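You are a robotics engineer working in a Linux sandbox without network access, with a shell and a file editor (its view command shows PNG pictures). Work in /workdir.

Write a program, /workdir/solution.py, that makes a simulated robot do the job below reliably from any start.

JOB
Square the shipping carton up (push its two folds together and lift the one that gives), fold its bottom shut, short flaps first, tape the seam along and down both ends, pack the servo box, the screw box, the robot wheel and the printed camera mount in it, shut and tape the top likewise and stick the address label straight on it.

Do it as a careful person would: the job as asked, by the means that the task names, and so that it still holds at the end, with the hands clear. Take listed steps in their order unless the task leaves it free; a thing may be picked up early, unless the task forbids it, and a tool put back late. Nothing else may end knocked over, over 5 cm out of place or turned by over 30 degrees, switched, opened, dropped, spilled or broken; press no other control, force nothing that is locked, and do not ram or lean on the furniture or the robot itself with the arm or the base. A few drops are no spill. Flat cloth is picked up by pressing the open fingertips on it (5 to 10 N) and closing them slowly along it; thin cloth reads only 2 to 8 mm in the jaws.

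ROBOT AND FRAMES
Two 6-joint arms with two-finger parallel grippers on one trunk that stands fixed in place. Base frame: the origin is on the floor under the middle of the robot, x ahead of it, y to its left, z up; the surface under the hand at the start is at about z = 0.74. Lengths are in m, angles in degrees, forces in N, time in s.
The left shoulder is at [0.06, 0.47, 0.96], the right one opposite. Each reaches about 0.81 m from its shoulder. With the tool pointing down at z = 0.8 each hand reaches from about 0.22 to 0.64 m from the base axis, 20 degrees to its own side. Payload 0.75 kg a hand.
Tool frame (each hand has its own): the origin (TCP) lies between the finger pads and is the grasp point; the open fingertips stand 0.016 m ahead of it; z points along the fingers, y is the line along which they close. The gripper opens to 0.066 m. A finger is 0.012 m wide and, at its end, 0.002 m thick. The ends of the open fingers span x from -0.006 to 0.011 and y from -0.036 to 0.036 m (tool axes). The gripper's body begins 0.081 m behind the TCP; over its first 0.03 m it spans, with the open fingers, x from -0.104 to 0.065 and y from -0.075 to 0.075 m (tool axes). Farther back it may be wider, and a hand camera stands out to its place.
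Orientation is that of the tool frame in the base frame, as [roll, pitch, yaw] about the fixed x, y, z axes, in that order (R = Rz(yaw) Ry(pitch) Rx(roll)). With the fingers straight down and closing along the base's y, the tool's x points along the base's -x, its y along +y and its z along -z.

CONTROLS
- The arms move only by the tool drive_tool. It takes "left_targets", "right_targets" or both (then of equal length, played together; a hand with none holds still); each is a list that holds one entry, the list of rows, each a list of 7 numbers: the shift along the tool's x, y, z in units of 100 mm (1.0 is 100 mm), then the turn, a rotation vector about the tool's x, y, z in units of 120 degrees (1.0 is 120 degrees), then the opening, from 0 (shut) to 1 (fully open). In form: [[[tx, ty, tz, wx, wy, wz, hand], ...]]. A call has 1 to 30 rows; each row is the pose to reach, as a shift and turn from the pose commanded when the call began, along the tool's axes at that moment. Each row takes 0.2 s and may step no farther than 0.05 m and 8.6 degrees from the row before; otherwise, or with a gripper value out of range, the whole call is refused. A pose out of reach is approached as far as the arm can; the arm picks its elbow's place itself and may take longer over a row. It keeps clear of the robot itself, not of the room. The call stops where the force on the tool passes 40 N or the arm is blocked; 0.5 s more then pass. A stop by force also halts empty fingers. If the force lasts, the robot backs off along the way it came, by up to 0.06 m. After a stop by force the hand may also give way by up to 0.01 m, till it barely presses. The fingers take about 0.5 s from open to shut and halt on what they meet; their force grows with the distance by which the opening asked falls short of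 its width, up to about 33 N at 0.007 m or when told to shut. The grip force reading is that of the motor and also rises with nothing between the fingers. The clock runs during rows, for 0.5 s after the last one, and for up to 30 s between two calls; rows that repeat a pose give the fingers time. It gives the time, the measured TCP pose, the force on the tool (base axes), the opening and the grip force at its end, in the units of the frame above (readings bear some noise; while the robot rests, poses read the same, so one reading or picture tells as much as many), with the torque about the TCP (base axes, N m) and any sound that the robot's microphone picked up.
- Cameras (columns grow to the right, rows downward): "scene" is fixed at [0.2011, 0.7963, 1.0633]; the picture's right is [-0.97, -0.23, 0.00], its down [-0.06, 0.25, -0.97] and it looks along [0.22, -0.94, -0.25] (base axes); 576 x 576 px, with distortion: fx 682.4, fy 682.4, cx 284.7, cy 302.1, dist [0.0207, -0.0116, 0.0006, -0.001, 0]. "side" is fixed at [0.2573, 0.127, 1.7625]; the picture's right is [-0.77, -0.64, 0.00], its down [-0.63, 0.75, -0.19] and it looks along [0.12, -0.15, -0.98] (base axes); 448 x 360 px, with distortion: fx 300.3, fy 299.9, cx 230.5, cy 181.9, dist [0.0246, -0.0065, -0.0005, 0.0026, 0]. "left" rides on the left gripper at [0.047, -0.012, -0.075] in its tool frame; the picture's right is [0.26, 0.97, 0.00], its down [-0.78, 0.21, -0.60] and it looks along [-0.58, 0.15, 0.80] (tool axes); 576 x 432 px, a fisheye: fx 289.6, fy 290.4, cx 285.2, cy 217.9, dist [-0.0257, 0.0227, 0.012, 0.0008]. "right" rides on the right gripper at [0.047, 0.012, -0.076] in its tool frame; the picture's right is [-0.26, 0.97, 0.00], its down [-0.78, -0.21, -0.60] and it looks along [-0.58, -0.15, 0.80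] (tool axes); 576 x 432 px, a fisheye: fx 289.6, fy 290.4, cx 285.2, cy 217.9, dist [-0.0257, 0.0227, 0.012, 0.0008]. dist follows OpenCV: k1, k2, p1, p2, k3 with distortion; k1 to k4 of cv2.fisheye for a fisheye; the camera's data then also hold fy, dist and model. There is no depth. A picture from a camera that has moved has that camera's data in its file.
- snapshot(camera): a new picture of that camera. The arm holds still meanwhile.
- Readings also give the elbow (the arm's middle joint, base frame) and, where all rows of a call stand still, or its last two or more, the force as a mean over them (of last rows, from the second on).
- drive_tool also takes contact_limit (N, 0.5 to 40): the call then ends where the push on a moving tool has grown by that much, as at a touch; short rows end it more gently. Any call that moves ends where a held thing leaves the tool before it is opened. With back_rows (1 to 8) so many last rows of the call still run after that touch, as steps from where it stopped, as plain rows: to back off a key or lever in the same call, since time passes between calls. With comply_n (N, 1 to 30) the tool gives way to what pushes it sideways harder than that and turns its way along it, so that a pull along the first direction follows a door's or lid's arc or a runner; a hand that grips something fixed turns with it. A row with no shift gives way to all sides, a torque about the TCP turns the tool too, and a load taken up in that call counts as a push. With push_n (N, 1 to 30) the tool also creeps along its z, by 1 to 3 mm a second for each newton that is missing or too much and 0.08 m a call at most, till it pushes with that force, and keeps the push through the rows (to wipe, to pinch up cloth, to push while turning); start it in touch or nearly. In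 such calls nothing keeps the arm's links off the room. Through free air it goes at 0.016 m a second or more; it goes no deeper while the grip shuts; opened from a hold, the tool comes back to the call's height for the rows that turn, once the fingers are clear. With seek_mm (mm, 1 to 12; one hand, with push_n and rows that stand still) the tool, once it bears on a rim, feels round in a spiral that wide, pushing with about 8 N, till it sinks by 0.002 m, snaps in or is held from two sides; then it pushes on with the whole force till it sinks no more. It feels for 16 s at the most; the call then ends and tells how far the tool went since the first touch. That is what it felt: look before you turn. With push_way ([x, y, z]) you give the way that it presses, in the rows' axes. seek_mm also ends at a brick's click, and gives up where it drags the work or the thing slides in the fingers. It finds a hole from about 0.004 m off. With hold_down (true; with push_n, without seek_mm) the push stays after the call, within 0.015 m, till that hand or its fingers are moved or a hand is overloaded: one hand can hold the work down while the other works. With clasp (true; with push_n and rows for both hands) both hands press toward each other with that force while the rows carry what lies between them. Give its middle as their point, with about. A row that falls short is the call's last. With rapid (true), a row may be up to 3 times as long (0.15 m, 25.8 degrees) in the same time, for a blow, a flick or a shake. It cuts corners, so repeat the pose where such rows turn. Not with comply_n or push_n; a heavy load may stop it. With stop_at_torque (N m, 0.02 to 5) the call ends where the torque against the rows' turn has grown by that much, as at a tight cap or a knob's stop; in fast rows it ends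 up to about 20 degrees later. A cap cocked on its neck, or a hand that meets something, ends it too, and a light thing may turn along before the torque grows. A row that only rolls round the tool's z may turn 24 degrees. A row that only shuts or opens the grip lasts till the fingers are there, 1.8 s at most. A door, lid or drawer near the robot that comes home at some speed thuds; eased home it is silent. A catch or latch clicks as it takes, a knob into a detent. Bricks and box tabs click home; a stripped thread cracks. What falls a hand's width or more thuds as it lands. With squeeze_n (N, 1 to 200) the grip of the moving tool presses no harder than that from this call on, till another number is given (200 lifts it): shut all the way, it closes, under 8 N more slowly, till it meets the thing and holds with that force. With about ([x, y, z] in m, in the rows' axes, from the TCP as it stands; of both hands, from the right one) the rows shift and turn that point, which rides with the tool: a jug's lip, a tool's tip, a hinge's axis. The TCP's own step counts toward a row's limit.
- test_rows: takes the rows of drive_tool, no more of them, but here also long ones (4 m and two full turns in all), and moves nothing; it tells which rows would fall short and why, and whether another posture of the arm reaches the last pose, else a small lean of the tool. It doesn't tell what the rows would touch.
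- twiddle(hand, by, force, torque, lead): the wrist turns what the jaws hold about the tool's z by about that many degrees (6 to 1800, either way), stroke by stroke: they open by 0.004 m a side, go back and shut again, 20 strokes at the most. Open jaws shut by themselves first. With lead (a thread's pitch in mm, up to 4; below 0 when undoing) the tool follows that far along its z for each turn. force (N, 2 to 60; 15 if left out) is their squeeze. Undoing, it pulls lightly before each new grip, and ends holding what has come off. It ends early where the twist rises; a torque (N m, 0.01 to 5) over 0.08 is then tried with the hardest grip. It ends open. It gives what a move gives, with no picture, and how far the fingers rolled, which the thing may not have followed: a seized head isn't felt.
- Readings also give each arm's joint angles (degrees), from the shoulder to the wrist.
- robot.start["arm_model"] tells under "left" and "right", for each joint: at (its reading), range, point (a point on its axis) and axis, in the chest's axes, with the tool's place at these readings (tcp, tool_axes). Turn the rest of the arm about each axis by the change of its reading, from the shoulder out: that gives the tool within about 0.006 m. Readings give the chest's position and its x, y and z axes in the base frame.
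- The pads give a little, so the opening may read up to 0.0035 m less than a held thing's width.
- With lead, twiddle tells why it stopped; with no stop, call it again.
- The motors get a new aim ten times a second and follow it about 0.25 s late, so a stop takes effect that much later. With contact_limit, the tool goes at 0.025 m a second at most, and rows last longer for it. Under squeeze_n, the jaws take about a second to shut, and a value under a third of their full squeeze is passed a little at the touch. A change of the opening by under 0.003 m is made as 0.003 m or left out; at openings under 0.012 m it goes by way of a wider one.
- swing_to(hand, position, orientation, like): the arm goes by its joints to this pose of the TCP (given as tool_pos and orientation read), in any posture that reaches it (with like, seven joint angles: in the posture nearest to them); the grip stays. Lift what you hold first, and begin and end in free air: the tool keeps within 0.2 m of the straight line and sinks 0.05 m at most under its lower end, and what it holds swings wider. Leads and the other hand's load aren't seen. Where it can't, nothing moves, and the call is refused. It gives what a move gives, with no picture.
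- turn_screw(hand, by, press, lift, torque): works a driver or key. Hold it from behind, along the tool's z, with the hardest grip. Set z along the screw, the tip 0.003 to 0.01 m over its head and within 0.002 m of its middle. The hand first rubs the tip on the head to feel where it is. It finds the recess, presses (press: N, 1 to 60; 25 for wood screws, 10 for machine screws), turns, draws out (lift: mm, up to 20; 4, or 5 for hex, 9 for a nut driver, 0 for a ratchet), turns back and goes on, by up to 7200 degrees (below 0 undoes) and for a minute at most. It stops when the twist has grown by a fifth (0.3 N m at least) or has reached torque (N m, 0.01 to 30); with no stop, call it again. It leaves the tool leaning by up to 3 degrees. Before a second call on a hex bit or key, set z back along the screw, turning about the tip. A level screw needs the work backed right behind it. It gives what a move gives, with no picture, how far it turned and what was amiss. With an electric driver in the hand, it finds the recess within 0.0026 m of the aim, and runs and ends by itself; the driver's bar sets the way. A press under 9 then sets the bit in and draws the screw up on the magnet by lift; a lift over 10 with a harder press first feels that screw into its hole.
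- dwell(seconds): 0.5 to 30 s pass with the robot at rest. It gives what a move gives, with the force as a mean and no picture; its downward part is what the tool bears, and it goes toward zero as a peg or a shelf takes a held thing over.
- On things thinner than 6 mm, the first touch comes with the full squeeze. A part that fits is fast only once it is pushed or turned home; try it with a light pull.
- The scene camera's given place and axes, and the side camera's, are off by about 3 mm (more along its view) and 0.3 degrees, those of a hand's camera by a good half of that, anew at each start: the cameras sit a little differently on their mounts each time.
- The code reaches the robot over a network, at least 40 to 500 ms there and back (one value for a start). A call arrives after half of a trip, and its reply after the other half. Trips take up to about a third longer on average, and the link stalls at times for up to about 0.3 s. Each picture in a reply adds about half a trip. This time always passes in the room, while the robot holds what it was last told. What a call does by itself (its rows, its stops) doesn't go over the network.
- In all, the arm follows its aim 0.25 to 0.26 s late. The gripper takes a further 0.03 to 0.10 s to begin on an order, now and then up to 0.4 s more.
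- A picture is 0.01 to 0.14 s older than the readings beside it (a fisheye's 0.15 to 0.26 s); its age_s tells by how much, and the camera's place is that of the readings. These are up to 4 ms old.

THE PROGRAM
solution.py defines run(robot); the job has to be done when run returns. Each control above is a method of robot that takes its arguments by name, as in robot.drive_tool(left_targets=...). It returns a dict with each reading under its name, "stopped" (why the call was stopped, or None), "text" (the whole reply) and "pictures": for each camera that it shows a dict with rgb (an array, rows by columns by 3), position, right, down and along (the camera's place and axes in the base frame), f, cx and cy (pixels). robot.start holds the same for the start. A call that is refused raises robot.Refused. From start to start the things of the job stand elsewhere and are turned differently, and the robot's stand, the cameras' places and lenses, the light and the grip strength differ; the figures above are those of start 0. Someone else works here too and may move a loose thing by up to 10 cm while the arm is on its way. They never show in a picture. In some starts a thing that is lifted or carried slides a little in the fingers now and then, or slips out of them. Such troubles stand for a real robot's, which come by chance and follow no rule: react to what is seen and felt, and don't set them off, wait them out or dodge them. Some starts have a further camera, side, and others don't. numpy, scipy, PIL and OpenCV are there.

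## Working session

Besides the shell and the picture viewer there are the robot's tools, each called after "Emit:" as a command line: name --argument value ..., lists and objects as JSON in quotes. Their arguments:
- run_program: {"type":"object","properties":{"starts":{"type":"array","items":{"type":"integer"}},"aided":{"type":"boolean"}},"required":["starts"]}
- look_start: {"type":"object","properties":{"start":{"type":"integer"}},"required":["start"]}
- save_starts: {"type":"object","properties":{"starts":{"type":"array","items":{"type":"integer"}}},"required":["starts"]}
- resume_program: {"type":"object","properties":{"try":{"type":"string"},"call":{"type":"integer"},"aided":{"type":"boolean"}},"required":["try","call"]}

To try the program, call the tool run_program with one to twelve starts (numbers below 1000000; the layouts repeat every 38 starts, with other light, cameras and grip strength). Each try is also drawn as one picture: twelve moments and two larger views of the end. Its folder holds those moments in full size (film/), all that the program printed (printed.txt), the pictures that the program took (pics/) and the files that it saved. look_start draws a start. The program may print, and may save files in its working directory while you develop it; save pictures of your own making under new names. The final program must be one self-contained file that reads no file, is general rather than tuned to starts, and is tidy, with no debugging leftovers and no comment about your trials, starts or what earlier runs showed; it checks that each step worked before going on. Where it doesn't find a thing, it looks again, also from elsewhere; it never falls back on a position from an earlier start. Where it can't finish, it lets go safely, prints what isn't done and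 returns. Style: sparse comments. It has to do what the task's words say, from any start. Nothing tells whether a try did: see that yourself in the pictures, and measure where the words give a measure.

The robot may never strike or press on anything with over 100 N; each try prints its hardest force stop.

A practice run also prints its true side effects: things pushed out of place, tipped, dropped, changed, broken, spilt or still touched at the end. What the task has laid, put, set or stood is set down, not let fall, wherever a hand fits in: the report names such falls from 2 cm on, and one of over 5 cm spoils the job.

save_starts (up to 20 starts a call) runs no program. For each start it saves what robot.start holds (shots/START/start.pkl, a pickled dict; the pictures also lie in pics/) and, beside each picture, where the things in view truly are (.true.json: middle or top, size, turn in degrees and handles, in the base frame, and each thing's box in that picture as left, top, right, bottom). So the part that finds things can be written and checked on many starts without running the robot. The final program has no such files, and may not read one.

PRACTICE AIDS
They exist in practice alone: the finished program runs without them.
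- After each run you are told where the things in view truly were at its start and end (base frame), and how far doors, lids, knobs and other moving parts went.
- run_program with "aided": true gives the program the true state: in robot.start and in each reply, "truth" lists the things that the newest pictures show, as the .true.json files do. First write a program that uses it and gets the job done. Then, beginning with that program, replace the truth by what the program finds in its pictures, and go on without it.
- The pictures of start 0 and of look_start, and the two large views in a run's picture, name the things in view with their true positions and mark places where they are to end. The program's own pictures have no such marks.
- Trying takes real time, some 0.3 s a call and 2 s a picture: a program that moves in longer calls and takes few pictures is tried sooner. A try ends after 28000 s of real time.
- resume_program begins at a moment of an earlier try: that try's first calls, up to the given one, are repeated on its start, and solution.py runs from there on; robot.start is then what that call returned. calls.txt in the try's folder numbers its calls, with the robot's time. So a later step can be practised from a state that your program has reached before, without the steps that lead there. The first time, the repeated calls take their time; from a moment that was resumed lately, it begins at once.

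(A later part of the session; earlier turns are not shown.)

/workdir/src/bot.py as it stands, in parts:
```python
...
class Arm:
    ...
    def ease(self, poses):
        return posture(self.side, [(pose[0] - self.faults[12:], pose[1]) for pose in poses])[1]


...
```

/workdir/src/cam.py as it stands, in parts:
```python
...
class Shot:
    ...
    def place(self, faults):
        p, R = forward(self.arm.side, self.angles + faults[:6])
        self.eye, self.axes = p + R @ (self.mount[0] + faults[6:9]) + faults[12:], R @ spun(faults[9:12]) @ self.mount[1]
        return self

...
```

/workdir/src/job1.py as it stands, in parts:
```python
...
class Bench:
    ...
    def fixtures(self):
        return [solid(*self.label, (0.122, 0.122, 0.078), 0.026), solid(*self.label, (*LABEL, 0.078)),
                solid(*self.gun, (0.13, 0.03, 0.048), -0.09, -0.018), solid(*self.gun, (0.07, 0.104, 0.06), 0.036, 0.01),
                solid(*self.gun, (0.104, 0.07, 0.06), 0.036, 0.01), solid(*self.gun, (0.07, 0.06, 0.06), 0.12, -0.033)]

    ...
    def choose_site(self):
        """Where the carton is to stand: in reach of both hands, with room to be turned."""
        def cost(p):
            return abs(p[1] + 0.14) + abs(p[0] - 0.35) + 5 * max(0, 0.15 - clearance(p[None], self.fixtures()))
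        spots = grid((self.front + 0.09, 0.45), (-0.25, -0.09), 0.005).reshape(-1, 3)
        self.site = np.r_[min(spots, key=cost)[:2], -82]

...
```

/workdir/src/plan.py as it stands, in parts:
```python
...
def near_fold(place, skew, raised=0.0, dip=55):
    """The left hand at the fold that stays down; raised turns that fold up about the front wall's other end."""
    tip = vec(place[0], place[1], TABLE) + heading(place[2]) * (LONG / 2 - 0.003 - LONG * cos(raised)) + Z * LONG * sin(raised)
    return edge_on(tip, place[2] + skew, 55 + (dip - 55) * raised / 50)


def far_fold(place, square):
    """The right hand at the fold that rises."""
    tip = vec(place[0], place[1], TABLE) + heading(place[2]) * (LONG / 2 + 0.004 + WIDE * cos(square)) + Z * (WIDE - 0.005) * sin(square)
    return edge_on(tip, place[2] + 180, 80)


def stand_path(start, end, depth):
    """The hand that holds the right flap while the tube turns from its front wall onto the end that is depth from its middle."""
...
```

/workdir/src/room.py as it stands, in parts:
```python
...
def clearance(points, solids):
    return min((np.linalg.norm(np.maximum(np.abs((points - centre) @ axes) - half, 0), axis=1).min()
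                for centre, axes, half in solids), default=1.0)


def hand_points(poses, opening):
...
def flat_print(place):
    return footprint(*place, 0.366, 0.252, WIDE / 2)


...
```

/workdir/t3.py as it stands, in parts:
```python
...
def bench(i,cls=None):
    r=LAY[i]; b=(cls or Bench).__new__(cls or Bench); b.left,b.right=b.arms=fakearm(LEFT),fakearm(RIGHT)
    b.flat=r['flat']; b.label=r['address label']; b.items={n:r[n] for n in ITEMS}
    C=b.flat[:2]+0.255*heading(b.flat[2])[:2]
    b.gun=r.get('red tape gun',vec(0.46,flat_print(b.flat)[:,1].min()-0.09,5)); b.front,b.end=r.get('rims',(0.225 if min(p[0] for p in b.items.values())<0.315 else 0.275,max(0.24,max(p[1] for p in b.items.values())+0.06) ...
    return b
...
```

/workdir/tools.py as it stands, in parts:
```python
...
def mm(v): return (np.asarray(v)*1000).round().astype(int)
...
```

```bash
cd /workdir && cat src/room.py src/plan.py src/job1.py src/dbg.py tools.py t3.py
```

```text
# ---------------------------------------------------------------- clearance

def solid(x, y, yaw, size, ahead=0.0, aside=0.0):
    """A cuboid that stands on the table: its centre, axes and half size."""
    axes = turn(Z, yaw)
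    return vec(x, y, TABLE) + axes @ vec(ahead, aside, size[2] / 2), axes, vec(*size) / 2


def clearance(points, solids):
    return min((np.linalg.norm(np.maximum(np.abs((points - centre) @ axes) - half, 0), axis=1).min()
                for centre, axes, half in solids), default=1.0)


def hand_points(poses, opening):
    fingers = [(x, s * (opening / 2 + out), z) for s in (1, -1) for x in (-0.006, 0.008)
               for out, z in ((0.002, TIP), (0.008, -0.01), (0.016, -0.035), (0.026, -0.06))]
    rail = [(x, y, z) for x in (-0.03, 0.022) for y in (-0.075, -0.04, 0, 0.04, 0.075) for z in (-0.081, -0.105)]
    bracket = [(x, y, z) for y in (-0.021, 0.021) for x, z in ((-0.065, -0.085), (-0.104, -0.098), (-0.104, -0.135))]
    own = np.array(fingers + rail + bracket)
    return np.concatenate([pose[0] + own @ pose[1].T for pose in poses])


def footprint(x, y, yaw, length, width, ahead=0.0):
    u, w = np.meshgrid(np.linspace(-0.5, 0.5, 13) * length + ahead, np.linspace(-0.5, 0.5, 9) * width)
    return vec(x, y, TABLE + 0.005) + np.outer(u, heading(yaw)) + np.outer(w, heading(yaw + 90))


def flat_print(place):
    return footprint(*place, 0.366, 0.252, WIDE / 2)


def by_tip(tip, R):
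    return tip - TIP * R[:, 2], R


# ----------------------------------------------------------------- planning

def grasps(name, place):
    """Tool poses that close on two opposite sides of an item, each with the width between them."""
    colour, size = ITEMS[name]
    turns = range(0, 360, 30) if colour == 'orange' else (90, 270) if colour == 'yellow' else (0, 180, 90, 270)
    for k in turns:
        width = size[0] if k % 180 else size[1]
        for dip in (90, 78, 66, 54, 42, 102, 114) if width < 0.06 else ():
            yield (vec(place[0], place[1], TABLE + 0.021), pointing(place[2] + k, dip)), width, k, dip


def hover(pose, by=0.1):
    return pose[0] + by * unit(Z - pose[1][:, 2]), pose[1]


def edge_on(tip, azimuth, dip):
    """Shut fingers with the flat of their tip ahead."""
    return by_tip(tip, frame(slant(heading(azimuth), dip), x=-heading(azimuth + 90)))


def near_fold(place, skew, raised=0.0, dip=55):
    """The left hand at the fold that stays down; raised turns that fold up about the front wall's other end."""
    tip = vec(place[0], place[1], TABLE) + heading(place[2]) * (LONG / 2 - 0.003 - LONG * cos(raised)) + Z * LONG * sin(raised)
    return edge_on(tip, place[2] + skew, 55 + (dip - 55) * raised / 50)


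def far_fold(place, square):
    """The right hand at the fold that rises."""
    tip = vec(place[0], place[1], TABLE) + heading(place[2]) * (LONG / 2 + 0.004 + WIDE * cos(square)) + Z * (WIDE - 0.005) * sin(square)
    return edge_on(tip, place[2] + 180, 80)


def stand_path(start, end, depth):
    """The hand that holds the right flap while the tube turns from its front wall onto the end that is depth from its middle."""
    path = []
    for t in np.linspace(0, 1, 10):
        x, y, yaw = start + (end - start) * t
        tip = 90 * t
        centre = vec(x, y, TABLE + 0.0785 * cos(tip) + depth * sin(tip))
        path.append((centre + 0.1068 * heading(yaw) - 0.113 * slant(heading(yaw + 90), tip), pointing(yaw + 90, 30 + tip)))
    return path


def presses(place, spots):
    return [vec(place[0], place[1], TABLE + 0.011) + turn(Z, place[2]) @ spot for spot in spots]


# ------------------------------------------------------------------ the job

SURVEY = (((0.34, 0.10, 1.03, -25, 95), (0.32, -0.47, 1.05, 0, 95)), ((0.33, 0.24, 1.05, -10, 102), (0.36, -0.22, 1.06, 0, 104)),
          ((0.42, 0.14, 1.0, -90, 62), (0.42, -0.33, 1.0, 90, 66)), ((0.30, 0.12, 1.02, -10, 66), (0.30, -0.25, 1.02, 5, 68)))
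FARTHER = (((0.33, 0.02, 1.02, -50, 80), (0.33, -0.58, 1.03, -20, 85)), ((0.42, 0.3, 1.03, -20, 85), (0.38, -0.1, 1.02, 40, 80)))
HIGH = 1.05


def posed(x, y, z, azimuth, dip):
    return vec(x, y, z), pointing(azimuth, dip)


class Bench:
    """Knows where the things lie, and moves the items and the flat carton about."""

    def __init__(self, robot):
        self.bot = Robot(robot)
        self.left, self.right = self.arms = self.bot.arms
        self.items, self.gun, self.label = {}, None, None

    def views(self, stations):
        shots = {arm: [] for arm in self.arms}
        for station in stations:
            self.bot.travel({arm: [posed(*where)] for arm, where in zip(self.arms, station)}, 0, OPEN)
            for arm in self.arms:
                shots[arm].append(self.bot.look(arm))
        return shots

    def survey(self):
        for arm in self.arms:
            self.bot.swing(arm, arm.q)
        shots = {arm: [] for arm in self.arms}
        for stations in (SURVEY, FARTHER, SURVEY):
            for arm, more in self.views(stations).items():
                shots[arm] += more
                arm.white = np.median([shot.white for shot in shots[arm]], 0)
                dark = np.max([shot.light for shot in shots[arm]], 0) < -0.6
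                arm.fingers = cv2.dilate(dark.astype(np.float32), np.ones((5, 5)))
                for shot in shots[arm]:
                    shot.balance(arm.white)
                    shot.fingers = arm.fingers
            faults = calibrate(self.arms, shots)
            if faults is None:
                continue
            for arm, found in zip(self.arms, faults):
                arm.recalibrate(found)
            every = shots[self.left] + shots[self.right]
            self.flat, self.label, self.gun = find_flat(every), find_label(every), find_gun(every)
            self.items = {name: find_item(every, name) for name in ITEMS}
            if not any(place is None for place in (self.flat, self.label, self.gun, *self.items.values())):
                self.front, self.end = find_rims(every)
                return
        raise Failed('the carton, the items, the label and the tape gun were not all found')

    def fixtures(self):
        return [solid(*self.label, (0.122, 0.122, 0.078), 0.026), solid(*self.label, (*LABEL, 0.078)),
                solid(*self.gun, (0.13, 0.03, 0.048), -0.09, -0.018), solid(*self.gun, (0.07, 0.104, 0.06), 0.036, 0.01),
                solid(*self.gun, (0.104, 0.07, 0.06), 0.036, 0.01), solid(*self.gun, (0.07, 0.06, 0.06), 0.12, -0.033)]

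    def loose(self, but=None):
        return [solid(*place, ITEMS[name][1]) for name, place in self.items.items() if name != but]

    def watch(self, target, arms=None, wide=1.0):
        """Pictures of a spot from both sides."""
        paths = {}
        for arm in arms or self.arms:
            azimuth = bearing(target - shoulder(arm.side))
            options = [(target - wide * far * slant(heading(azimuth + k), dip), pointing(azimuth + k, dip + 10))
                       for dip in (62, 52, 42, 72, 32) for k in (0, -20, 20) for far in (0.24, 0.3)]
            paths[arm] = [next((pose for pose in options if arm.ease([pose]) > 12 and pose[0][2] > target[2] + 0.15),
                               max(options, key=lambda pose: arm.ease([pose])))]
        self.bot.travel(paths, 0.98, OPEN)
        return [self.bot.look(arm) for arm in paths]

    def rest(self, *arms):
        self.bot.travel({arm: [posed(0.3, 0.36 * arm.side, HIGH, -25 * arm.side, 85)] for arm in arms}, HIGH, OPEN)

    def choose_site(self):
        """Where the carton is to stand: in reach of both hands, with room to be turned."""
        def cost(p):
            return abs(p[1] + 0.14) + abs(p[0] - 0.35) + 5 * max(0, 0.15 - clearance(p[None], self.fixtures()))
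        spots = grid((self.front + 0.09, 0.45), (-0.25, -0.09), 0.005).reshape(-1, 3)
        self.site = np.r_[min(spots, key=cost)[:2], -82]

    def opening(self, place, slack=1.0):
        """How the left hand leans if the carton can be opened and stood up from this place, else None."""
        solids = self.fixtures()
        spread = flat_print(place)
        if spread[:, 0].max() > max(0.59, flat_print(self.flat)[:, 0].max()) or place[0] < self.front + 0.075 * slack:
            return None
        fars = [far_fold(place, square) for square in (0, 45, 90)]
        backed = [(fars[0][0] + 0.015 * heading(place[2]), fars[0][1])]
        if clearance(spread, solids) < 0.01 * slack - 0.004 or clearance(hand_points(fars + backed, 0), solids) < 0.012 * slack:
            return None
        if self.right.ease(fars) < 16 * slack or self.right.ease(stand_path(place, self.site, 0.126)[::3]) < 8 * slack:
            return None
        if any(clearance(footprint(*(place + (self.site - place) * t), 0.22, 0.252 - 0.07 * t), solids) < 0.012 * slack for t in (0.3, 0.6)):
            return None
        for skew in (0, -12, -24):
            low = near_fold(place, skew)
            backed = (low[0] - 0.015 * heading(place[2]), low[1])
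            if self.left.ease([low]) > 20 * slack and clearance(hand_points([low, backed], 0), solids) > 0.015 * slack:
                for dip in (55, 45, 35):
                    if self.left.ease([near_fold(place, skew, raised, dip) for raised in (0, 25, 52)]) > 14 * slack:
                        return skew, dip
        return None

    def choose_flat(self):
        """The place nearest to where the flat carton lies from which it can be opened."""
        if self.opening(self.flat, 0.8):
            return self.flat
        places = [vec(x, y, yaw) for x in np.arange(0.3, 0.47, 0.015) for y in np.arange(-0.24, 0.03, 0.015) for yaw in range(-115, -59, 5)]
        places.sort(key=lambda place: norm((place - self.flat) * (1, 1, 0.003)))
        for slack in (1.3, 1.0, 0.6):
            for place in places:
                if self.opening(place, slack):
                    return place
        raise Failed('there is no room to open the carton')


import json as _json, pickle as _pickle, os as _os, time as _time
np.set_printoptions(precision=4, suppress=True, linewidth=200)
_init, _take = Robot.__init__, Robot.take


class _Api:
    def __init__(self, robot, bot):
        self._r, self._bot = robot, bot

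    def __getattr__(self, name):
        return getattr(self._r, name)

    def snapshot(self, camera):
        reply = self._r.snapshot(camera=camera)
        _note(self._bot, reply)
        return reply


def _note(self, reply):
    self.last.update({k: v for k, v in reply.items() if k != 'pictures'})
    self.calls += 1
    with open('log.jsonl', 'a') as f:
        f.write(_json.dumps({'n': self.calls, 't': self.last['time_s'], 'heard': self.heard.strip(), 'stopped': reply.get('stopped'), 'truth': reply.get('truth'), 'pic': list(reply.get('pictures') or ()),
                             'white': {k: list(map(float, v)) for k, v in self.white.items()}, 'tag': getattr(self, 'tag', ''),
                             **{a.name: {'angles': a.angles.tolist(), 'faults': a.faults.tolist(), 'aim': a.aim.tolist(), 'short': a.short.tolist(), 'gap': a.gap, 'force': a.force.tolist(), 'grip': self.last[a.name + '_gripper_force']} for a in self.arms}}) + '\n')


def _start(self, robot):
    self.last, self.calls = {k: v for k, v in robot.start.items() if k != 'pictures'}, 0
    _init(self, robot)
    self.api = _Api(robot, self)
    global BOT
    BOT = self


def _keep(self, reply):
    r = _take(self, reply)
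    _note(self, reply)
    return r


Robot.__init__, Robot.take = _start, _keep


def truth(cams=()):
    for c in cams:
        BOT.api.snapshot(camera=c)
    return {t['name'].replace('shipping carton ', ''): t for t in BOT.last.get('truth') or []}


def say(*a):
    with open('say.txt', 'a') as f:
        print('%.0f #%d' % (BOT.last['time_s'], BOT.calls), *a, file=f)


def mm(v):
    return (np.asarray(v) * 1000).round().astype(int)
import cv2, numpy as np, json, pickle, glob, os, sys
for _f in os.environ.get('PARTS','kin cam bot see shapes scene room').split(): exec(compile(open('/workdir/src/%s.py'%_f).read(),'/workdir/src/%s.py'%_f,'exec'))
np.set_printoptions(precision=4, suppress=True, linewidth=200)
def mm(v): return (np.asarray(v)*1000).round().astype(int)
def mont(files, out='v/a.png', cols=3, scale=1.0, labels=None):
    ims=[cv2.imread(f) if isinstance(f,str) else f for f in files]
    ims=[cv2.resize(i,None,fx=scale,fy=scale,interpolation=cv2.INTER_CUBIC if scale>1 else cv2.INTER_AREA) if scale!=1 else i.copy() for i in ims]
    h=max(i.shape[0] for i in ims); w=max(i.shape[1] for i in ims)
    rows=(len(ims)+cols-1)//cols
    M=np.zeros((rows*h,cols*w,3),np.uint8)
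    for k,i in enumerate(ims):
        if labels: cv2.putText(i,str(labels[k]),(4,16),cv2.FONT_HERSHEY_SIMPLEX,0.5,(0,255,255),1)
        M[(k//cols)*h:(k//cols)*h+i.shape[0],(k%cols)*w:(k%cols)*w+i.shape[1]]=i
    cv2.imwrite(out,M)
def loadpic(f):
    j=json.load(open(f[:-4]+'.json')); j['rgb']=cv2.imread(f)[...,::-1].copy(); return j
def runs(n):
    return sorted(glob.glob('/workdir/runs/%03d_*'%n),key=lambda d:int(''.join(c for c in d.split('start')[-1] if c.isdigit())))
def last(): return max(int(os.path.basename(d).split('_')[0]) for d in glob.glob('/workdir/runs/*'))
def log(d): return [json.loads(l) for l in open(d+'/log.jsonl')]
def fakearm(side,angles=None,faults=None):
    a=Arm.__new__(Arm); a.side=side; a.name='left' if side==LEFT else 'right'; a.faults=np.zeros(15) if faults is None else np.r_[faults,np.zeros(3)][:15]; a.angles=None if angles is None else np.array(angles); return a
def picfiles(d): return [f for f in sorted(glob.glob(d+'/pics/*.png'),key=lambda f:int(os.path.basename(f).split('_')[0])) if not os.path.basename(f).startswith('000')]
def shots(d,arms=None,sel=None):
    """(shot, log entry) of each picture of a run"""
    L=[j for j in log(d) if j['pic']]; F=picfiles(d); F=F[len(F)-len(L):]; out=[]; white={}
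    for k,(f,j) in enumerate(zip(F,L)):
        if sel is not None and k not in sel and k-len(L) not in sel: continue
        n=j['pic'][0]; a=None
        if n in ('left','right'):
            a=arms[n] if arms else fakearm(LEFT if n=='left' else RIGHT,faults=j[n]['faults']); a.angles=np.array(j[n]['angles'])
        s=Shot(loadpic(f),j.get('white',{}).get(n) and np.array(j['white'][n]),a); s.file=f; out.append((s,j))
    return out
def things(js):
    T={}
    for j in js:
        for t in j['truth'] or []: T[t['name'].replace('shipping carton ','')]=t
    return T
def pics(d,cams=('',),out='v/a.png',cols=4,scale=0.7,sel=None,crop=None):
    f=[x for x in picfiles(d) if any(c in os.path.basename(x) for c in cams)]
    if sel is not None: f=f[sel] if isinstance(sel,slice) else [f[i] for i in sel]
    ims=[cv2.imread(x) for x in f]
    if crop: ims=[i[crop[1]:crop[3],crop[0]:crop[2]] for i in ims]
    mont(ims,out,cols,scale,[os.path.basename(x)[:-4] for x in f]); print(d,len(f))
def ik(side,p,R): return [(q.round(0),round(margin(q))) for q in inverse(side,p,R)]
import os; os.environ['PARTS']='kin cam bot see shapes scene room plan job1'
from tools import *
import time
LAY=pickle.load(open('layouts.pkl','rb'))
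def bench(i,cls=None):
    r=LAY[i]; b=(cls or Bench).__new__(cls or Bench); b.left,b.right=b.arms=fakearm(LEFT),fakearm(RIGHT)
    b.flat=r['flat']; b.label=r['address label']; b.items={n:r[n] for n in ITEMS}
    C=b.flat[:2]+0.255*heading(b.flat[2])[:2]
    b.gun=r.get('red tape gun',vec(0.46,flat_print(b.flat)[:,1].min()-0.09,5)); b.front,b.end=r.get('rims',(0.225 if min(p[0] for p in b.items.values())<0.315 else 0.275,max(0.24,max(p[1] for p in b.items.values())+0.06)))
    return b
if __name__=='__main__':
  for i in range(38):
    b=bench(i); t=time.time(); b.choose_site()
    try: p=b.choose_flat()
    except Failed: print(i,'none',b.site); continue
    print(i,b.site[:2].round(3),b.flat.round(2),'->',p.round(2) if p is not b.flat else 'ok',b.opening(p,0.6),'%.1f'%(time.time()-t))
```

```bash
cd /workdir && cat exp/util.py exp/e11.py exp/e13.py exp/e14.py
```

```text
def goto(A, h, p, R, quiet=True):
    sols = [q for q in inverse(h, p, R) if margin(q) > 0]
    if not sols:
        print('no ik', p, inverse(h, p, R)); return False
    q = min(sols, key=lambda q: np.abs(q - A.joints(h)).sum())
    try:
        r = A.swing(h, p, R, q)
        if not quiet or extra(r): show(A, 'swing', r, [h])
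    except A.robot.Refused as e:
        print('refused', e); return False
    return True


def settle(A, n=1, **goals):
    for _ in range(n):
        r = A.move(**{h: [(A.cmd[h][0] + p - A.pose(h)[0], R @ A.pose(h)[1].T @ A.cmd[h][1])] for h, (p, R) in goals.items()})
    return r


def slant(d, elev):
    return unit(d) * math.cos(math.radians(elev)) - Z * math.sin(math.radians(elev))


def touch_down(A, h, p, R, top=0.02, stepz=0.003, maxd=0.03):
    """lower till the tool stops following; returns commanded z offset at touch"""
    A.move(**{h: [(p + top * Z, R)]})
    z = A.pose(h)[0][2]
    d = top
    while d > top - maxd - 0.01:
        d -= stepz
        A.move(**{h: [(p + d * Z, R)]})
        lag = A.cmd[h][0][2] - A.pose(h)[0][2]
        if lag < -0.001:
            break
    return A.pose(h)[0][2]


ROLLER = vec(0.141, -0.05, 0)


def gunR(d, phi):
    a = -(d * math.cos(math.radians(phi)) + Z * math.sin(math.radians(phi))); c = np.cross(Z, d)
    return np.column_stack([a, np.cross(c, a), c])


def gun_state(A, Tp, TR, tag=''):
    g = truth(A).get('red tape gun')
    p, R = A.pose('right')
    G = R @ TR.T; o = p - G @ Tp
    lag = (A.cmd['right'][0] + A.cmd['right'][1] @ TR.T @ (ROLLER - Tp)) - (o + G @ ROLLER)
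    s = '%s t=%.0f roller %s lag %s F %s gap %.4f' % (tag, A.last['time_s'], (o + G @ ROLLER).round(3), (lag * 1000).round(0), A.force('right'), A.gap('right'))
    if g:
        s += ' true-est centre %s handle %s' % (((np.array(g['centre']) - o) * 1000).round(0), ((np.array(g['handles'][0]) - o - G @ vec(-0.094, -0.018, 0)) * 1000).round(0))
    print(s, [e for e in extra(A.last) if 'stops so far' not in e])


def gun_in_tool(A):
    g = truth(A).get('red tape gun')
    if not g:
        return None
    p, R = A.pose('right')
    c = R.T @ (np.array(g['centre']) - p); h = R.T @ (np.array(g['handles'][0]) - p)
    ang = math.degrees(math.atan2(c[0] - h[0], c[2] - h[2]))
    roll = math.degrees(math.asin((c[1] - h[1]) / np.linalg.norm(c - h))) - 10.85
    return 'h %s pitch %.1f roll %.1f' % ((h * 1000).round(0), ang, roll)


def cam_in_tool(h):
    s = SIDE[h]
    return vec(0.047, -0.012 * s, -0.075), Rot.from_matrix(np.column_stack([[0.26 * s, 0.97, 0], [-0.78, 0.21 * s, -0.6], [-0.58, 0.15 * s, 0.8]])).as_matrix()


def aim(h, eye, target, up=Z, above=12):
    """tool pose with the camera at eye and target `above` degrees over the picture's middle"""
    o, C = cam_in_tool(h)
    along = unit(target - eye)
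    W = frame(along, y=-up)
    W = turn(W[:, 0], -above) @ W
    R = W @ C.T
    return eye - R @ o, R


def st(A, tag, r=None):
    p, R = A.pose('right')
    ro = p + R @ vec(0, -0.032, 0.226)
    c = truth(A).get('shipping carton')
    print(tag, 't=%.0f' % A.last['time_s'], 'ro', ro.round(3), 'lag', ((A.cmd['right'][0] - p) * 1000).round(0), 'F', A.force('right').round(0), 'dR %.1f' % angle_between(R, A.cmd['right'][1]), gun_in_tool(A), c and c['centre'], [e for e in extra(A.last) if 'stops so far' not in e] or '')


RO = vec(0, -0.032, 0.226)


def inline(u, phi):
    """tool axes for the in-line gun: travel u, handle phi over the travel direction"""
    z = -(u * math.cos(math.radians(phi)) + Z * math.sin(math.radians(phi)))
    return frame(z, x=np.cross(u, Z))


def world_pitch(A, u):
    g = truth(A).get('red tape gun')
    d = unit(np.array(g['centre']) - np.array(g['handles'][0]))
    return math.degrees(math.asin(d @ np.cross(Z, u)))


def tube(A):
    T = truth(A)
    c = T['shipping carton']
    u = heading(c['yaw']); p = np.array(c['centre']); p[2] = 0.743
    th = T['left wall']['now'] if 'left wall' in T else 180 - T['back wall']['now']
    return p, u, th


def corner(p, u, th, out=0.003):
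    t = math.radians(th)
    return p + (0.105 + 0.15 * math.cos(t) + out) * u + (0.15 * math.sin(t) + out) * Z


PIV = {'left bottom flap': (-0.105, -0.05, 0), 'right bottom flap': (0.105, -0.05, 0), 'front bottom flap': (0, -0.05, -0.0765), 'back bottom flap': (0, -0.05, 0.0765),
       'left top flap': (-0.105, 0.05, 0), 'right top flap': (0.105, 0.05, 0), 'front top flap': (0, 0.05, -0.0765), 'back top flap': (0, 0.05, 0.0765)}


def box_pose(A, cams=()):
    """centre and axes (left->right, bottom->top, front->back)"""
    T = truth(A, cams)
    L = [np.array(PIV[k], float) for k in PIV if k in T]; P = [np.array(T[k]['pivot']) for k in PIV if k in T]
    if 'shipping carton' in T:
        L.append(vec(0, 0, -0.0765)); P.append(np.array(T['shipping carton']['centre']))
    for k, l in (('left wall', (-0.1065, 0, 0)), ('right wall', (0.1065, 0, 0)), ('back wall', (0, 0, 0.0765))):
        if k in T:
            L.append(vec(*l)); P.append(np.array(T[k]['centre']))
    L = np.array(L); P = np.array(P)
    R = Rot.align_vectors(P - P.mean(0), L - L.mean(0))[0].as_matrix()
    return P.mean(0) - R @ L.mean(0), R


def box_state(A, tag='', cams=()):
    c, R = box_pose(A, cams)
    T = truth(A)
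    print(tag, 't=%.0f box' % A.last['time_s'], c.round(3), 'u %.1f/%.1f' % (bearing(R[:, 0]), math.degrees(math.asin(R[2, 0]))), 'up %.1f' % math.degrees(math.atan2(R[2, 1], R[2, 2])),
          ' '.join('%s=%.0f' % (''.join(w[0] for w in k.split()), t['now']) for k, t in sorted(T.items()) if 'now' in t and abs(t['now']) > 1.5))
    return c, R


def brief(A, r=None, hands=('left', 'right')):
    print('    ', ' '.join('%s lag %s F %s' % (h[0], ((A.cmd[h][0] - A.pose(h)[0]) * 1000).round(0), A.force(h).round(0)) for h in hands), [e for e in extra(r or A.last) if 'stops so far' not in e] or '')


def clasp_pose(h, c, u, az, e, out=0.0):
    """hand on the end wall of a box whose grip centre is c; az: lean direction from up towards the far side"""
    w = np.cross(Z, u)
    n = Z * math.cos(math.radians(az)) + w * math.sin(math.radians(az))
    d = u * SIDE[h]
    R = frame(d * math.cos(math.radians(e)) - n * math.sin(math.radians(e)), x=-n)
    return c - d * (0.108 + out) - R @ vec(-0.006, 0, 0.016), R


def posture(h, poses):
    best = (-1e9, None)
    for q0 in inverse(h, *poses[0][:2]):
        q, m = q0, margin(q0)
        for pose in poses[1:]:
            q = follow(h, q, *pose[:2])
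            if q is None:
                m = -999; break
            m = min(m, margin(q))
        if m > best[0]:
            best = (m, q0)
    return best


def swing_for(A, h, poses):
    m, q = posture(h, poses)
    print('swing', h, 'margin %.0f' % m, None if q is None else q.round(0))
    try:
        A.swing(h, *poses[0][:2], q)
    except A.robot.Refused as e:
        print('refused', e); raise


def tube_axes(u, tip):
    """box axes (left->right, bottom->top, front->back) tipped from lying (0) to bottom-up (90)"""
    return turn(u, -tip) @ np.column_stack([u, np.cross(Z, u), Z])


def stand_pose(c_xy, u, tip, e0, lift=0.0):
    R = tube_axes(u, tip)
    t = math.radians(tip)
    c = vec(c_xy[0], c_xy[1], 0.74 + 0.078 * math.cos(t) + 0.125 * math.sin(t) + lift)
    G = frame(slant(Y, e0), x=-Z)
    return c + R @ vec(0.1065, -0.113, 0.0), R @ G


def tip_pose(tip, d, elev, flip=False):
    R = frame(slant(d, elev), x=(Z if flip else -Z) - unit(d) * (1e-3 if not flip else -1e-3))
    return tip - R[:, 2] * 0.016, R


def both_state(A, tag):
    T = truth(A); c, R = box_pose(A)
    print(tag, 't=%.0f box' % A.last['time_s'], c.round(3), 'u %.1f' % bearing(R[:, 0]), 'tilt %.1f' % math.degrees(math.acos(min(1, abs(R[2, 1])))),
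          ' '.join('%s=%.0f' % (''.join(w[0] for w in k.split()), t['now']) for k, t in sorted(T.items()) if 'now' in t and abs(t['now']) > 1.5 and k not in ('back wall', 'right wall')),
          '|', ' '.join('%s %s' % (h[0], ((A.cmd[h][0] - A.pose(h)[0]) * 1000).round(0)) for h in SIDE), [e for e in extra(A.last) if 'stops so far' not in e] or '')
    return c, R


def track(A, off, gain=0.8, step=0.015, cap=0.045, **goals):
    r = A.move(**{h: [(g[0] + off[h],) + tuple(g[1:])] for h, g in goals.items()}, step=step)
    for h, g in goals.items():
        off[h] = off[h] + gain * (g[0] - A.pose(h)[0])
        n = np.linalg.norm(off[h])
        if n > cap: off[h] *= cap / n
    return r


def give(h, p, F):
    """how far the command must lead for a force F at p"""
    r = (p - shoulder(h)) * vec(1, 1, 0)
    t = np.cross(Z, r)
    return t * (t @ F) / 88 + unit(r) * (unit(r) @ F) / 1500 + Z * F[2] / 1000


def pick_gun(A):
    goto(A, 'right', vec(0.45, -0.42, 0.98), DOWN)
    T = truth(A, ['right'])
    g = np.array(T['red tape gun']['centre']); G = turn(Z, T['red tape gun']['yaw'])
    TR = frame(slant(X, 75), x=-X); Tp = vec(-0.085, -0.018, 0.0)
    p, R = g + G @ Tp, G @ TR
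    A.move(right=[(p + 0.07 * Z, R, 0.7)])
    A.move(right=[(p + 0.003 * Z, R)], step=0.02)
    A.grip('right', 0)
    a = G[:, 0]
    A.move(right=[(p + 0.23 * ((1 - math.cos(math.radians(th))) * a * 0.5 + math.sin(math.radians(th)) * Z) + 0.01 * Z, R) for th in (15, 30, 45, 60, 75)], step=0.02)
    p1 = A.cmd['right'][0] + 0.05 * Z
    A.move(right=[(p1, R), (p1, G @ DOWN)])
    for sq in (20, 12, 8):
        A.grip('right', 0, squeeze_n=sq); A.take(A.robot.dwell(seconds=1))
    A.grip('right', 0, squeeze_n=200); print(gun_in_tool(A), A.last['right_gripper_force'])


def gun_true(A):
    g = truth(A).get('red tape gun')
    c, h = np.array(g['centre']), np.array(g['handles'][0])
    G0 = A.pose('right')[1] @ np.column_stack([Z, Y, -X])
    def res(r):
        G = Rot.from_rotvec(r).as_matrix() @ G0
        return np.r_[(c + G @ vec(-0.094, -0.018, 0) - h) / 0.0005, wrap(bearing(G[:, 0]) - g['yaw'], 180) * math.hypot(*G[:2, 0]) / 0.4,
                     (math.degrees(math.acos(abs(G[2, 2]))) - g['tilt']) / 0.4, r / 0.15]
    s = min((least_squares(res, r0) for r0 in (vec(0, 0, 0), 0.1 * G0[:, 0], -0.1 * G0[:, 0])), key=lambda s: s.cost)
    G = Rot.from_rotvec(s.x).as_matrix() @ G0
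    return c + G @ ROLLER, G


def gun_axes(u, phi):
    return inline(u, phi) @ np.column_stack([Z, Y, -X])


def gun_report(A, tag, top, u):
    ro, G = gun_true(A); B = np.column_stack([u, np.cross(Z, u), Z]); g = B.T @ G
    T = truth(A)
    print(tag, 't=%.0f ro' % A.last['time_s'], ((ro - top) @ B * 1000).round(0), 'phi %.0f lean %.1f skew %.1f' % (math.degrees(math.atan2(-g[2, 0], -g[0, 0])), math.degrees(math.asin(g[2, 2])), math.degrees(math.asin(g[0, 2]))),
          'lag', ((A.cmd['right'][0] - A.pose('right')[0]) @ B * 1000).round(0), 'F', (A.force('right') @ B).round(0), T['shipping carton']['centre'],
          ' '.join('%s=%.0f' % (''.join(w[0] for w in k.split()), t['now']) for k, t in sorted(T.items()) if 'now' in t and abs(t['now']) > 1.5 and 'wall' not in k), [e for e in extra(A.last) if 'stops so far' not in e] or '')


def gun_servo(A, goal, Gd, step=0.02):
    ro, G = gun_true(A)
    D = Gd @ G.T
    p, R, _ = A.cmd['right']
    return A.move(right=[(goal + D @ (p - ro), D @ R)], step=step)


def run(robot):
    A = Arms(robot)
    resume_cmd(A, '017_start1')
    p, u, th = tube(A); w = np.cross(Z, u)
    B = p + 0.105 * u
    pl, RL = A.pose('left'); pr, RR = A.pose('right')
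    cl = A.cmd['left'][0].copy(); cr = A.cmd['right'][0].copy()
    print('rel L', (pl + RL[:, 2] * 0.016 - p) @ np.column_stack([u, w, Z]), 'rel R', (pr + RR[:, 2] * 0.016 - p) @ np.column_stack([u, w, Z]))
    for phi in (5, 10, 18, 26, 34, 42, 50):
        f = math.radians(phi)
        d = 0.21 * (1 - math.cos(f)) * u + 0.21 * math.sin(f) * Z
        r = A.move(left=[(cl + d + 0.006 * u + 0.008 * Z, RL)], right=[(cr - 0.003 * Z, A.cmd['right'][1])], step=0.01)
        show(A, 'phi %d' % phi, r)
        carton_state(A)
        if phi in (18, 50): A.look('scene')
    A.take(robot.dwell(seconds=8)); carton_state(A)
    for phi in (40, 30, 20, 10, 0):
        f = math.radians(phi)
        d = 0.21 * (1 - math.cos(f)) * u + 0.21 * math.sin(f) * Z
        r = A.move(left=[(cl + d - 0.003 * u + 0.008 * Z, RL)], step=0.01)
        print(phi, end=''); carton_state(A)
    A.move(right=[(cr + 0.05 * u + 0.03 * Z,)], left=[(cl - 0.03 * u + 0.04 * Z,)], step=0.01); carton_state(A)
    A.look('scene')


def run(robot):
    A = Arms(robot)
    resume_cmd(A, '023_start1')
    c, R = box_state(A, 'start', ['side'])
    a0 = bearing(R[:, 0]); a1 = -80; c1 = vec(0.38, -0.15)
    A.move(left=[(A.cmd['left'][0] + vec(0, 0.05, 0.2), None, 1)], right=[(A.cmd['right'][0] + vec(0, -0.03, 0.05), None, 0.7)])
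    path = [stand_pose(c[:2] * (1 - t) + c1 * t, heading(a0 * (1 - t) + a1 * t), 90 * t, 30) for t in np.linspace(0, 1, 10)]
    p, Rg = path[0]
    w = np.cross(Z, heading(a0))
    pre = p - 0.05 * Rg[:, 2]
    A.move(right=[(A.cmd['right'][0] + vec(-0.05, -0.05, 0.05),)])
    swing_for(A, 'right', [(pre + 0.08 * Z + 0.06 * heading(a0), Rg)] + path)
    A.move(right=[(pre, Rg)]); brief(A); settle(A, right=(pre, Rg)); brief(A)
    off = A.cmd['right'][0] - pre
    A.move(right=[(p + off, Rg)], step=0.02); brief(A); A.look('right')
    A.grip('right', 0); print('gap', A.gap('right')); box_state(A, 'pinched'); A.look('scene')
    for i in range(1, len(path)):
        A.move(right=[(path[i][0] + 0.008 * Z, path[i][1])], step=0.02); brief(A, None, ['right']); box_state(A, 'k%d' % i)
        if i == 5: A.look('scene')
    A.grip('right', 0.6); box_state(A, 'open')
    A.move(right=[(A.cmd['right'][0] - 0.05 * path[-1][1][:, 2],)]); box_state(A, 'free', ['scene', 'side'])


def run(robot):
    A = Arms(robot)
    resume_cmd(A, '026_start1')
    c, R = box_state(A, 'start', ['side'])
    u = heading(bearing(R[:, 0])); w = np.cross(Z, u)
    top = vec(c[0], c[1], 0.74 + 0.176)
    def short(h, off, hh, el=50):
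        d = u * SIDE[h]
        return tip_pose(top - d * (0.105 - off) + (hh + 0.008) * Z, d, el)
    way = [(-0.035, 0.05), (0.0, 0.05), (0.025, 0.043), (0.043, 0.022), (0.047, 0.0), (0.043, -0.025), (0.04, -0.035)]
    A.move(left=[(None, None, 0.5)], right=[(A.cmd['right'][0] + 0.03 * Z, None, 0.5)])
    for h in SIDE:
        swing_for(A, h, [short(h, -0.06, 0.11)] + [short(h, *k) for k in way])
    for k in way:
        A.move(**{h: [short(h, *k)] for h in SIDE}, step=0.015); both_state(A, str(k))
    A.look('scene')
    A.take(robot.dwell(seconds=5)); both_state(A, 'held')
    A.move(**{h: [short(h, 0.03, 0.03), short(h, -0.02, 0.11)] for h in SIDE}, step=0.02); both_state(A, 'free')
    c, R = box_pose(A, ['side']); top = vec(c[0], c[1], 0.74 + 0.176); u = heading(bearing(R[:, 0])); w = np.cross(Z, u)
    def long(h, off, hh, el=50):
        d = u * SIDE[h]; s = w * SIDE[h]
        return tip_pose(top - d * 0.018 - s * (0.075 - off) + (hh + 0.008) * Z, d, el) + (0,)
    way = [(-0.045, 0.10), (-0.045, 0.05), (-0.01, 0.05), (0.02, 0.043), (0.04, 0.022), (0.047, 0.0), (0.047, -0.015), (0.047, -0.03)]
    for k in way:
        A.move(**{h: [long(h, *k)] for h in SIDE}, step=0.015); both_state(A, str(k))
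    A.look('scene')
    A.take(robot.dwell(seconds=6)); both_state(A, 'held')
    A.move(**{h: [long(h, 0.03, 0.04), long(h, 0.0, 0.11)] for h in SIDE}, step=0.02); both_state(A, 'free')
    A.look('scene'); A.look('side')
```

View /workdir/start0/pics/000_scene.png

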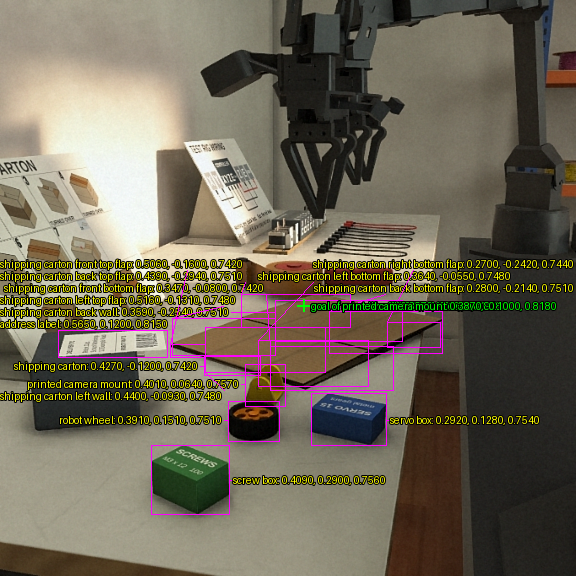

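View /workdir/start0/pics/000_side.png

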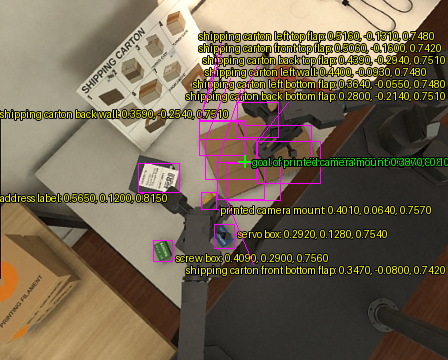

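```bash
cd /workdir && cat > t4.py <<'E'
from t3 import *
for i in range(38):
    b=bench(i); b.choose_site(); place=b.flat; solids=b.fixtures()
    fars=[far_fold(place,s) for s in (0,45,90)]
    print(i,place.round(2),'site',b.site[:2].round(2),'far %.0f'%b.right.ease(fars),'stand %.0f'%b.right.ease(stand_path(place,b.site,0.126)[::3]),
      'near',[round(b.left.ease([near_fold(place,k)])) if np.isfinite(b.left.ease([near_fold(place,k)])) else None for k in (0,-12,-24)],
      'arc',[round(e) if np.isfinite(e:=b.left.ease([near_fold(place,0,r,d) for r in (0,25,52)])) else None for d in (55,45,35)],
      'clr',mm([clearance(flat_print(place),solids),clearance(hand_points(fars,0),solids),clearance(hand_points([near_fold(place,0)],0),solids)]))
E
python3 t4.py; cat exp/e7.py | head -50
```

```text
0 [   0.43   -0.12 -117.  ] site [ 0.35 -0.14] far 10 stand 20 near [None, None, None] arc [None, None, None] clr [ 5 58  0]
1 [  0.39  -0.04 -77.  ] site [ 0.36 -0.14] far 5 stand 13 near [13, 22, 29] arc [13, 13, 13] clr [61 23 98]
2 [   0.46   -0.22 -112.  ] site [ 0.36 -0.14] far 4 stand 15 near [None, None, None] arc [None, None, None] clr [ 0 51  0]
3 [   0.46   -0.1  -109.  ] site [ 0.35 -0.14] far 13 stand 20 near [0, None, None] arc [None, None, 0] clr [ 0 35 97]
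4 [  0.43   0.   -92.  ] site [ 0.35 -0.14] far 11 stand 20 near [28, 25, 21] arc [28, 28, 28] clr [52 23 15]
5 [  0.35  -0.1  -63.  ] site [ 0.35 -0.14] far 6 stand 20 near [-4, 4, 13] arc [-4, -4, -4] clr [ 88  28 115]
6 [  0.46  -0.09 -97.  ] site [ 0.37 -0.14] far 4 stand 17 near [14, 9, 1] arc [14, 14, 14] clr [77 64 12]
7 [  0.4   -0.15 -68.  ] site [ 0.35 -0.14] far 6 stand 19 near [8, 16, 21] arc [8, 8, 6] clr [ 0  6 92]
8 [   0.52   -0.25 -123.  ] site [ 0.36 -0.14] far 3 stand 18 near [None, None, None] arc [None, None, None] clr [ 50 127   6]
9 [   0.41   -0.14 -111.  ] site [ 0.35 -0.14] far 2 stand 20 near [2, None, None] arc [None, None, 2] clr [24 75  6]
10 [  0.42  -0.22 -90.  ] site [ 0.35 -0.14] far 6 stand -17 near [2, -7, None] arc [None, None, None] clr [56 23  3]
11 [  0.4   -0.09 -68.  ] site [ 0.36 -0.14] far 6 stand 18 near [5, 14, 24] arc [5, 5, 5] clr [44 72 90]
12 [  0.42  -0.16 -90.  ] site [ 0.37 -0.14] far 6 stand 6 near [14, 10, 4] arc [None, 14, 14] clr [37 52  3]
13 [   0.55   -0.18 -101.  ] site [ 0.36 -0.14] far 5 stand 18 near [None, None, None] arc [None, None, None] clr [40 13  0]
14 [   0.38   -0.06 -115.  ] site [ 0.35 -0.14] far 8 stand 20 near [16, 11, 5] arc [16, 16, 16] clr [72 93  3]
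15 [  0.41  -0.12 -66.  ] site [ 0.36 -0.14] far 6 stand 18 near [5, 14, 23] arc [5, 5, 4] clr [48 23 89]
16 [   0.39   -0.17 -108.  ] site [ 0.35 -0.14] far 4 stand 16 near [4, -7, None] arc [None, None, 4] clr [39 62 30]
17 [  0.4   -0.25 -68.  ] site [ 0.36 -0.14] far 10 stand 9 near [8, 7, 3] arc [None, None, 8] clr [ 56  23 139]
18 [   0.44   -0.2  -106.  ] site [ 0.35 -0.15] far 5 stand 13 near [None, None, None] arc [None, None, None] clr [25 54  0]
19 [  0.38  -0.15 -71.  ] site [ 0.35 -0.14] far 6 stand 17 near [8, 16, 21] arc [8, 8, 6] clr [ 63  23 102]
20 [  0.42  -0.19 -77.  ] site [ 0.36 -0.14] far 6 stand 17 near [14, 11, 7] arc [None, 14, 14] clr [45 17 63]
21 [  0.46  -0.2  -91.  ] site [ 0.36 -0.14] far 6 stand 2 near [0, None, None] arc [None, None, None] clr [24  4  0]
22 [  0.46  -0.18 -90.  ] site [ 0.36 -0.14] far 6 stand 5 near [4, -5, None] arc [None, None, 4] clr [22  1  3]
23 [  0.41  -0.06 -85.  ] site [ 0.35 -0.14] far 5 stand 17 near [22, 25, 21] arc [22, 22, 22] clr [41 13 43]
24 [  0.43  -0.22 -92.  ] site [ 0.36 -0.24] far 6 stand -3 near [-3, None, None] arc [None, None, None] clr [15 19  0]
25 [  0.42  -0.05 -69.  ] site [ 0.36 -0.14] far 5 stand 18 near [7, 16, 26] arc [7, 7, 7] clr [ 51  23 111]
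26 [  0.52  -0.12 -90.  ] site [ 0.36 -0.14] far 5 stand 16 near [2, -11, None] arc [None, None, 2] clr [23  0  3]
27 [   0.4    -0.15 -106.  ] site [ 0.35 -0.14] far 4 stand 18 near [8, 1, None] arc [None, 8, 8] clr [29 57  3]
28 [  0.49  -0.22 -81.  ] site [ 0.36 -0.14] far 6 stand 18 near [None, None, None] arc [None, None, None] clr [37 13 22]
29 [  0.52  -0.13 -95.  ] site [ 0.36 -0.14] far 4 stand 18 near [None, None, None] arc [None, None, None] clr [31  8  0]
30 [  0.42  -0.22 -90.  ] site [ 0.35 -0.14] far 6 stand -17 near [2, -7, None] arc [None, None, None] clr [23 21  3]
31 [  0.45  -0.12 -67.  ] site [ 0.36 -0.14] far 5 stand 18 near [11, 19, 19] arc [11, 11, 10] clr [34 28 37]
32 [  0.35  -0.19 -81.  ] site [ 0.35 -0.14] far 7 stand -17 near [17, 17, 14] arc [15, 17, 16] clr [58 27 58]
33 [   0.41   -0.17 -105.  ] site [ 0.35 -0.14] far 4 stand 15 near [3, None, None] arc [None, None, 3] clr [27 54 59]
34 [  0.45  -0.08 -82.  ] site [ 0.36 -0.14] far 5 stand 14 near [23, 20, 16] arc [23, 23, 23] clr [25 11  3]
35 [   0.38   -0.15 -100.  ] site [ 0.35 -0.14] far 5 stand 14 near [14, 10, 3] arc [12, 14, 14] clr [27 46 28]
36 [  0.42  -0.22 -90.  ] site [ 0.35 -0.14] far 6 stand -17 near [2, -7, None] arc [None, None, None] clr [23 21  3]
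37 [ 0.36 -0.12 -5.  ] site [ 0.36 -0.14] far -inf stand 18 near [7, 12, 16] arc [7, 7, 7] clr [ 46 122 254]


def run(robot):
    A = Arms(robot)
    goto(A, 'right', vec(0.45, -0.42, 0.92), DOWN)
    T = truth(A, ['right'])
    g = np.array(T['red tape gun']['centre']); G = turn(Z, T['red tape gun']['yaw'])
    TR = frame(slant(X, 75), x=-X); Tp = vec(-0.085, -0.018, 0.0)
    p, R = g + G @ Tp, G @ TR
    A.move(right=[(p + 0.07 * Z, R, 0.7)])
    A.move(right=[(p + 0.003 * Z, R)], step=0.02)
    A.grip('right', 0); print(gun_in_tool(A))
    a = G[:, 0]
    for th in (15, 30, 45, 60, 75):
        t = math.radians(th)
        A.move(right=[(p + 0.23 * ((1 - math.cos(t)) * a * 0.5 + math.sin(t) * Z) + 0.01 * Z, R)], step=0.02); print(th, gun_in_tool(A), A.gap('right'))
    p1 = A.cmd['right'][0] + 0.05 * Z
    A.move(right=[(p1, R)]); print(gun_in_tool(A)); A.look('right')
    for el in (65, 55):
        A.move(right=[(p1, G @ frame(slant(X, el), x=-X))]); print('el', el, gun_in_tool(A))
    A.move(right=[(p1, G @ DOWN)]); print('down', gun_in_tool(A))
    for sq in (20, 12, 8):
        A.grip('right', 0, squeeze_n=sq); A.take(robot.dwell(seconds=1)); print('sq', sq, gun_in_tool(A), A.gap('right'), A.last['right_gripper_force'])
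    A.grip('right', 0, squeeze_n=200); print(gun_in_tool(A), A.last['right_gripper_force'])
    A.move(right=[(vec(0.42, -0.2, 1.04), turn(Z, 13) @ DOWN)], step=0.03); print(gun_in_tool(A)); show(A, '', None, ['right'])
    A.look('right'); A.look('scene')
```

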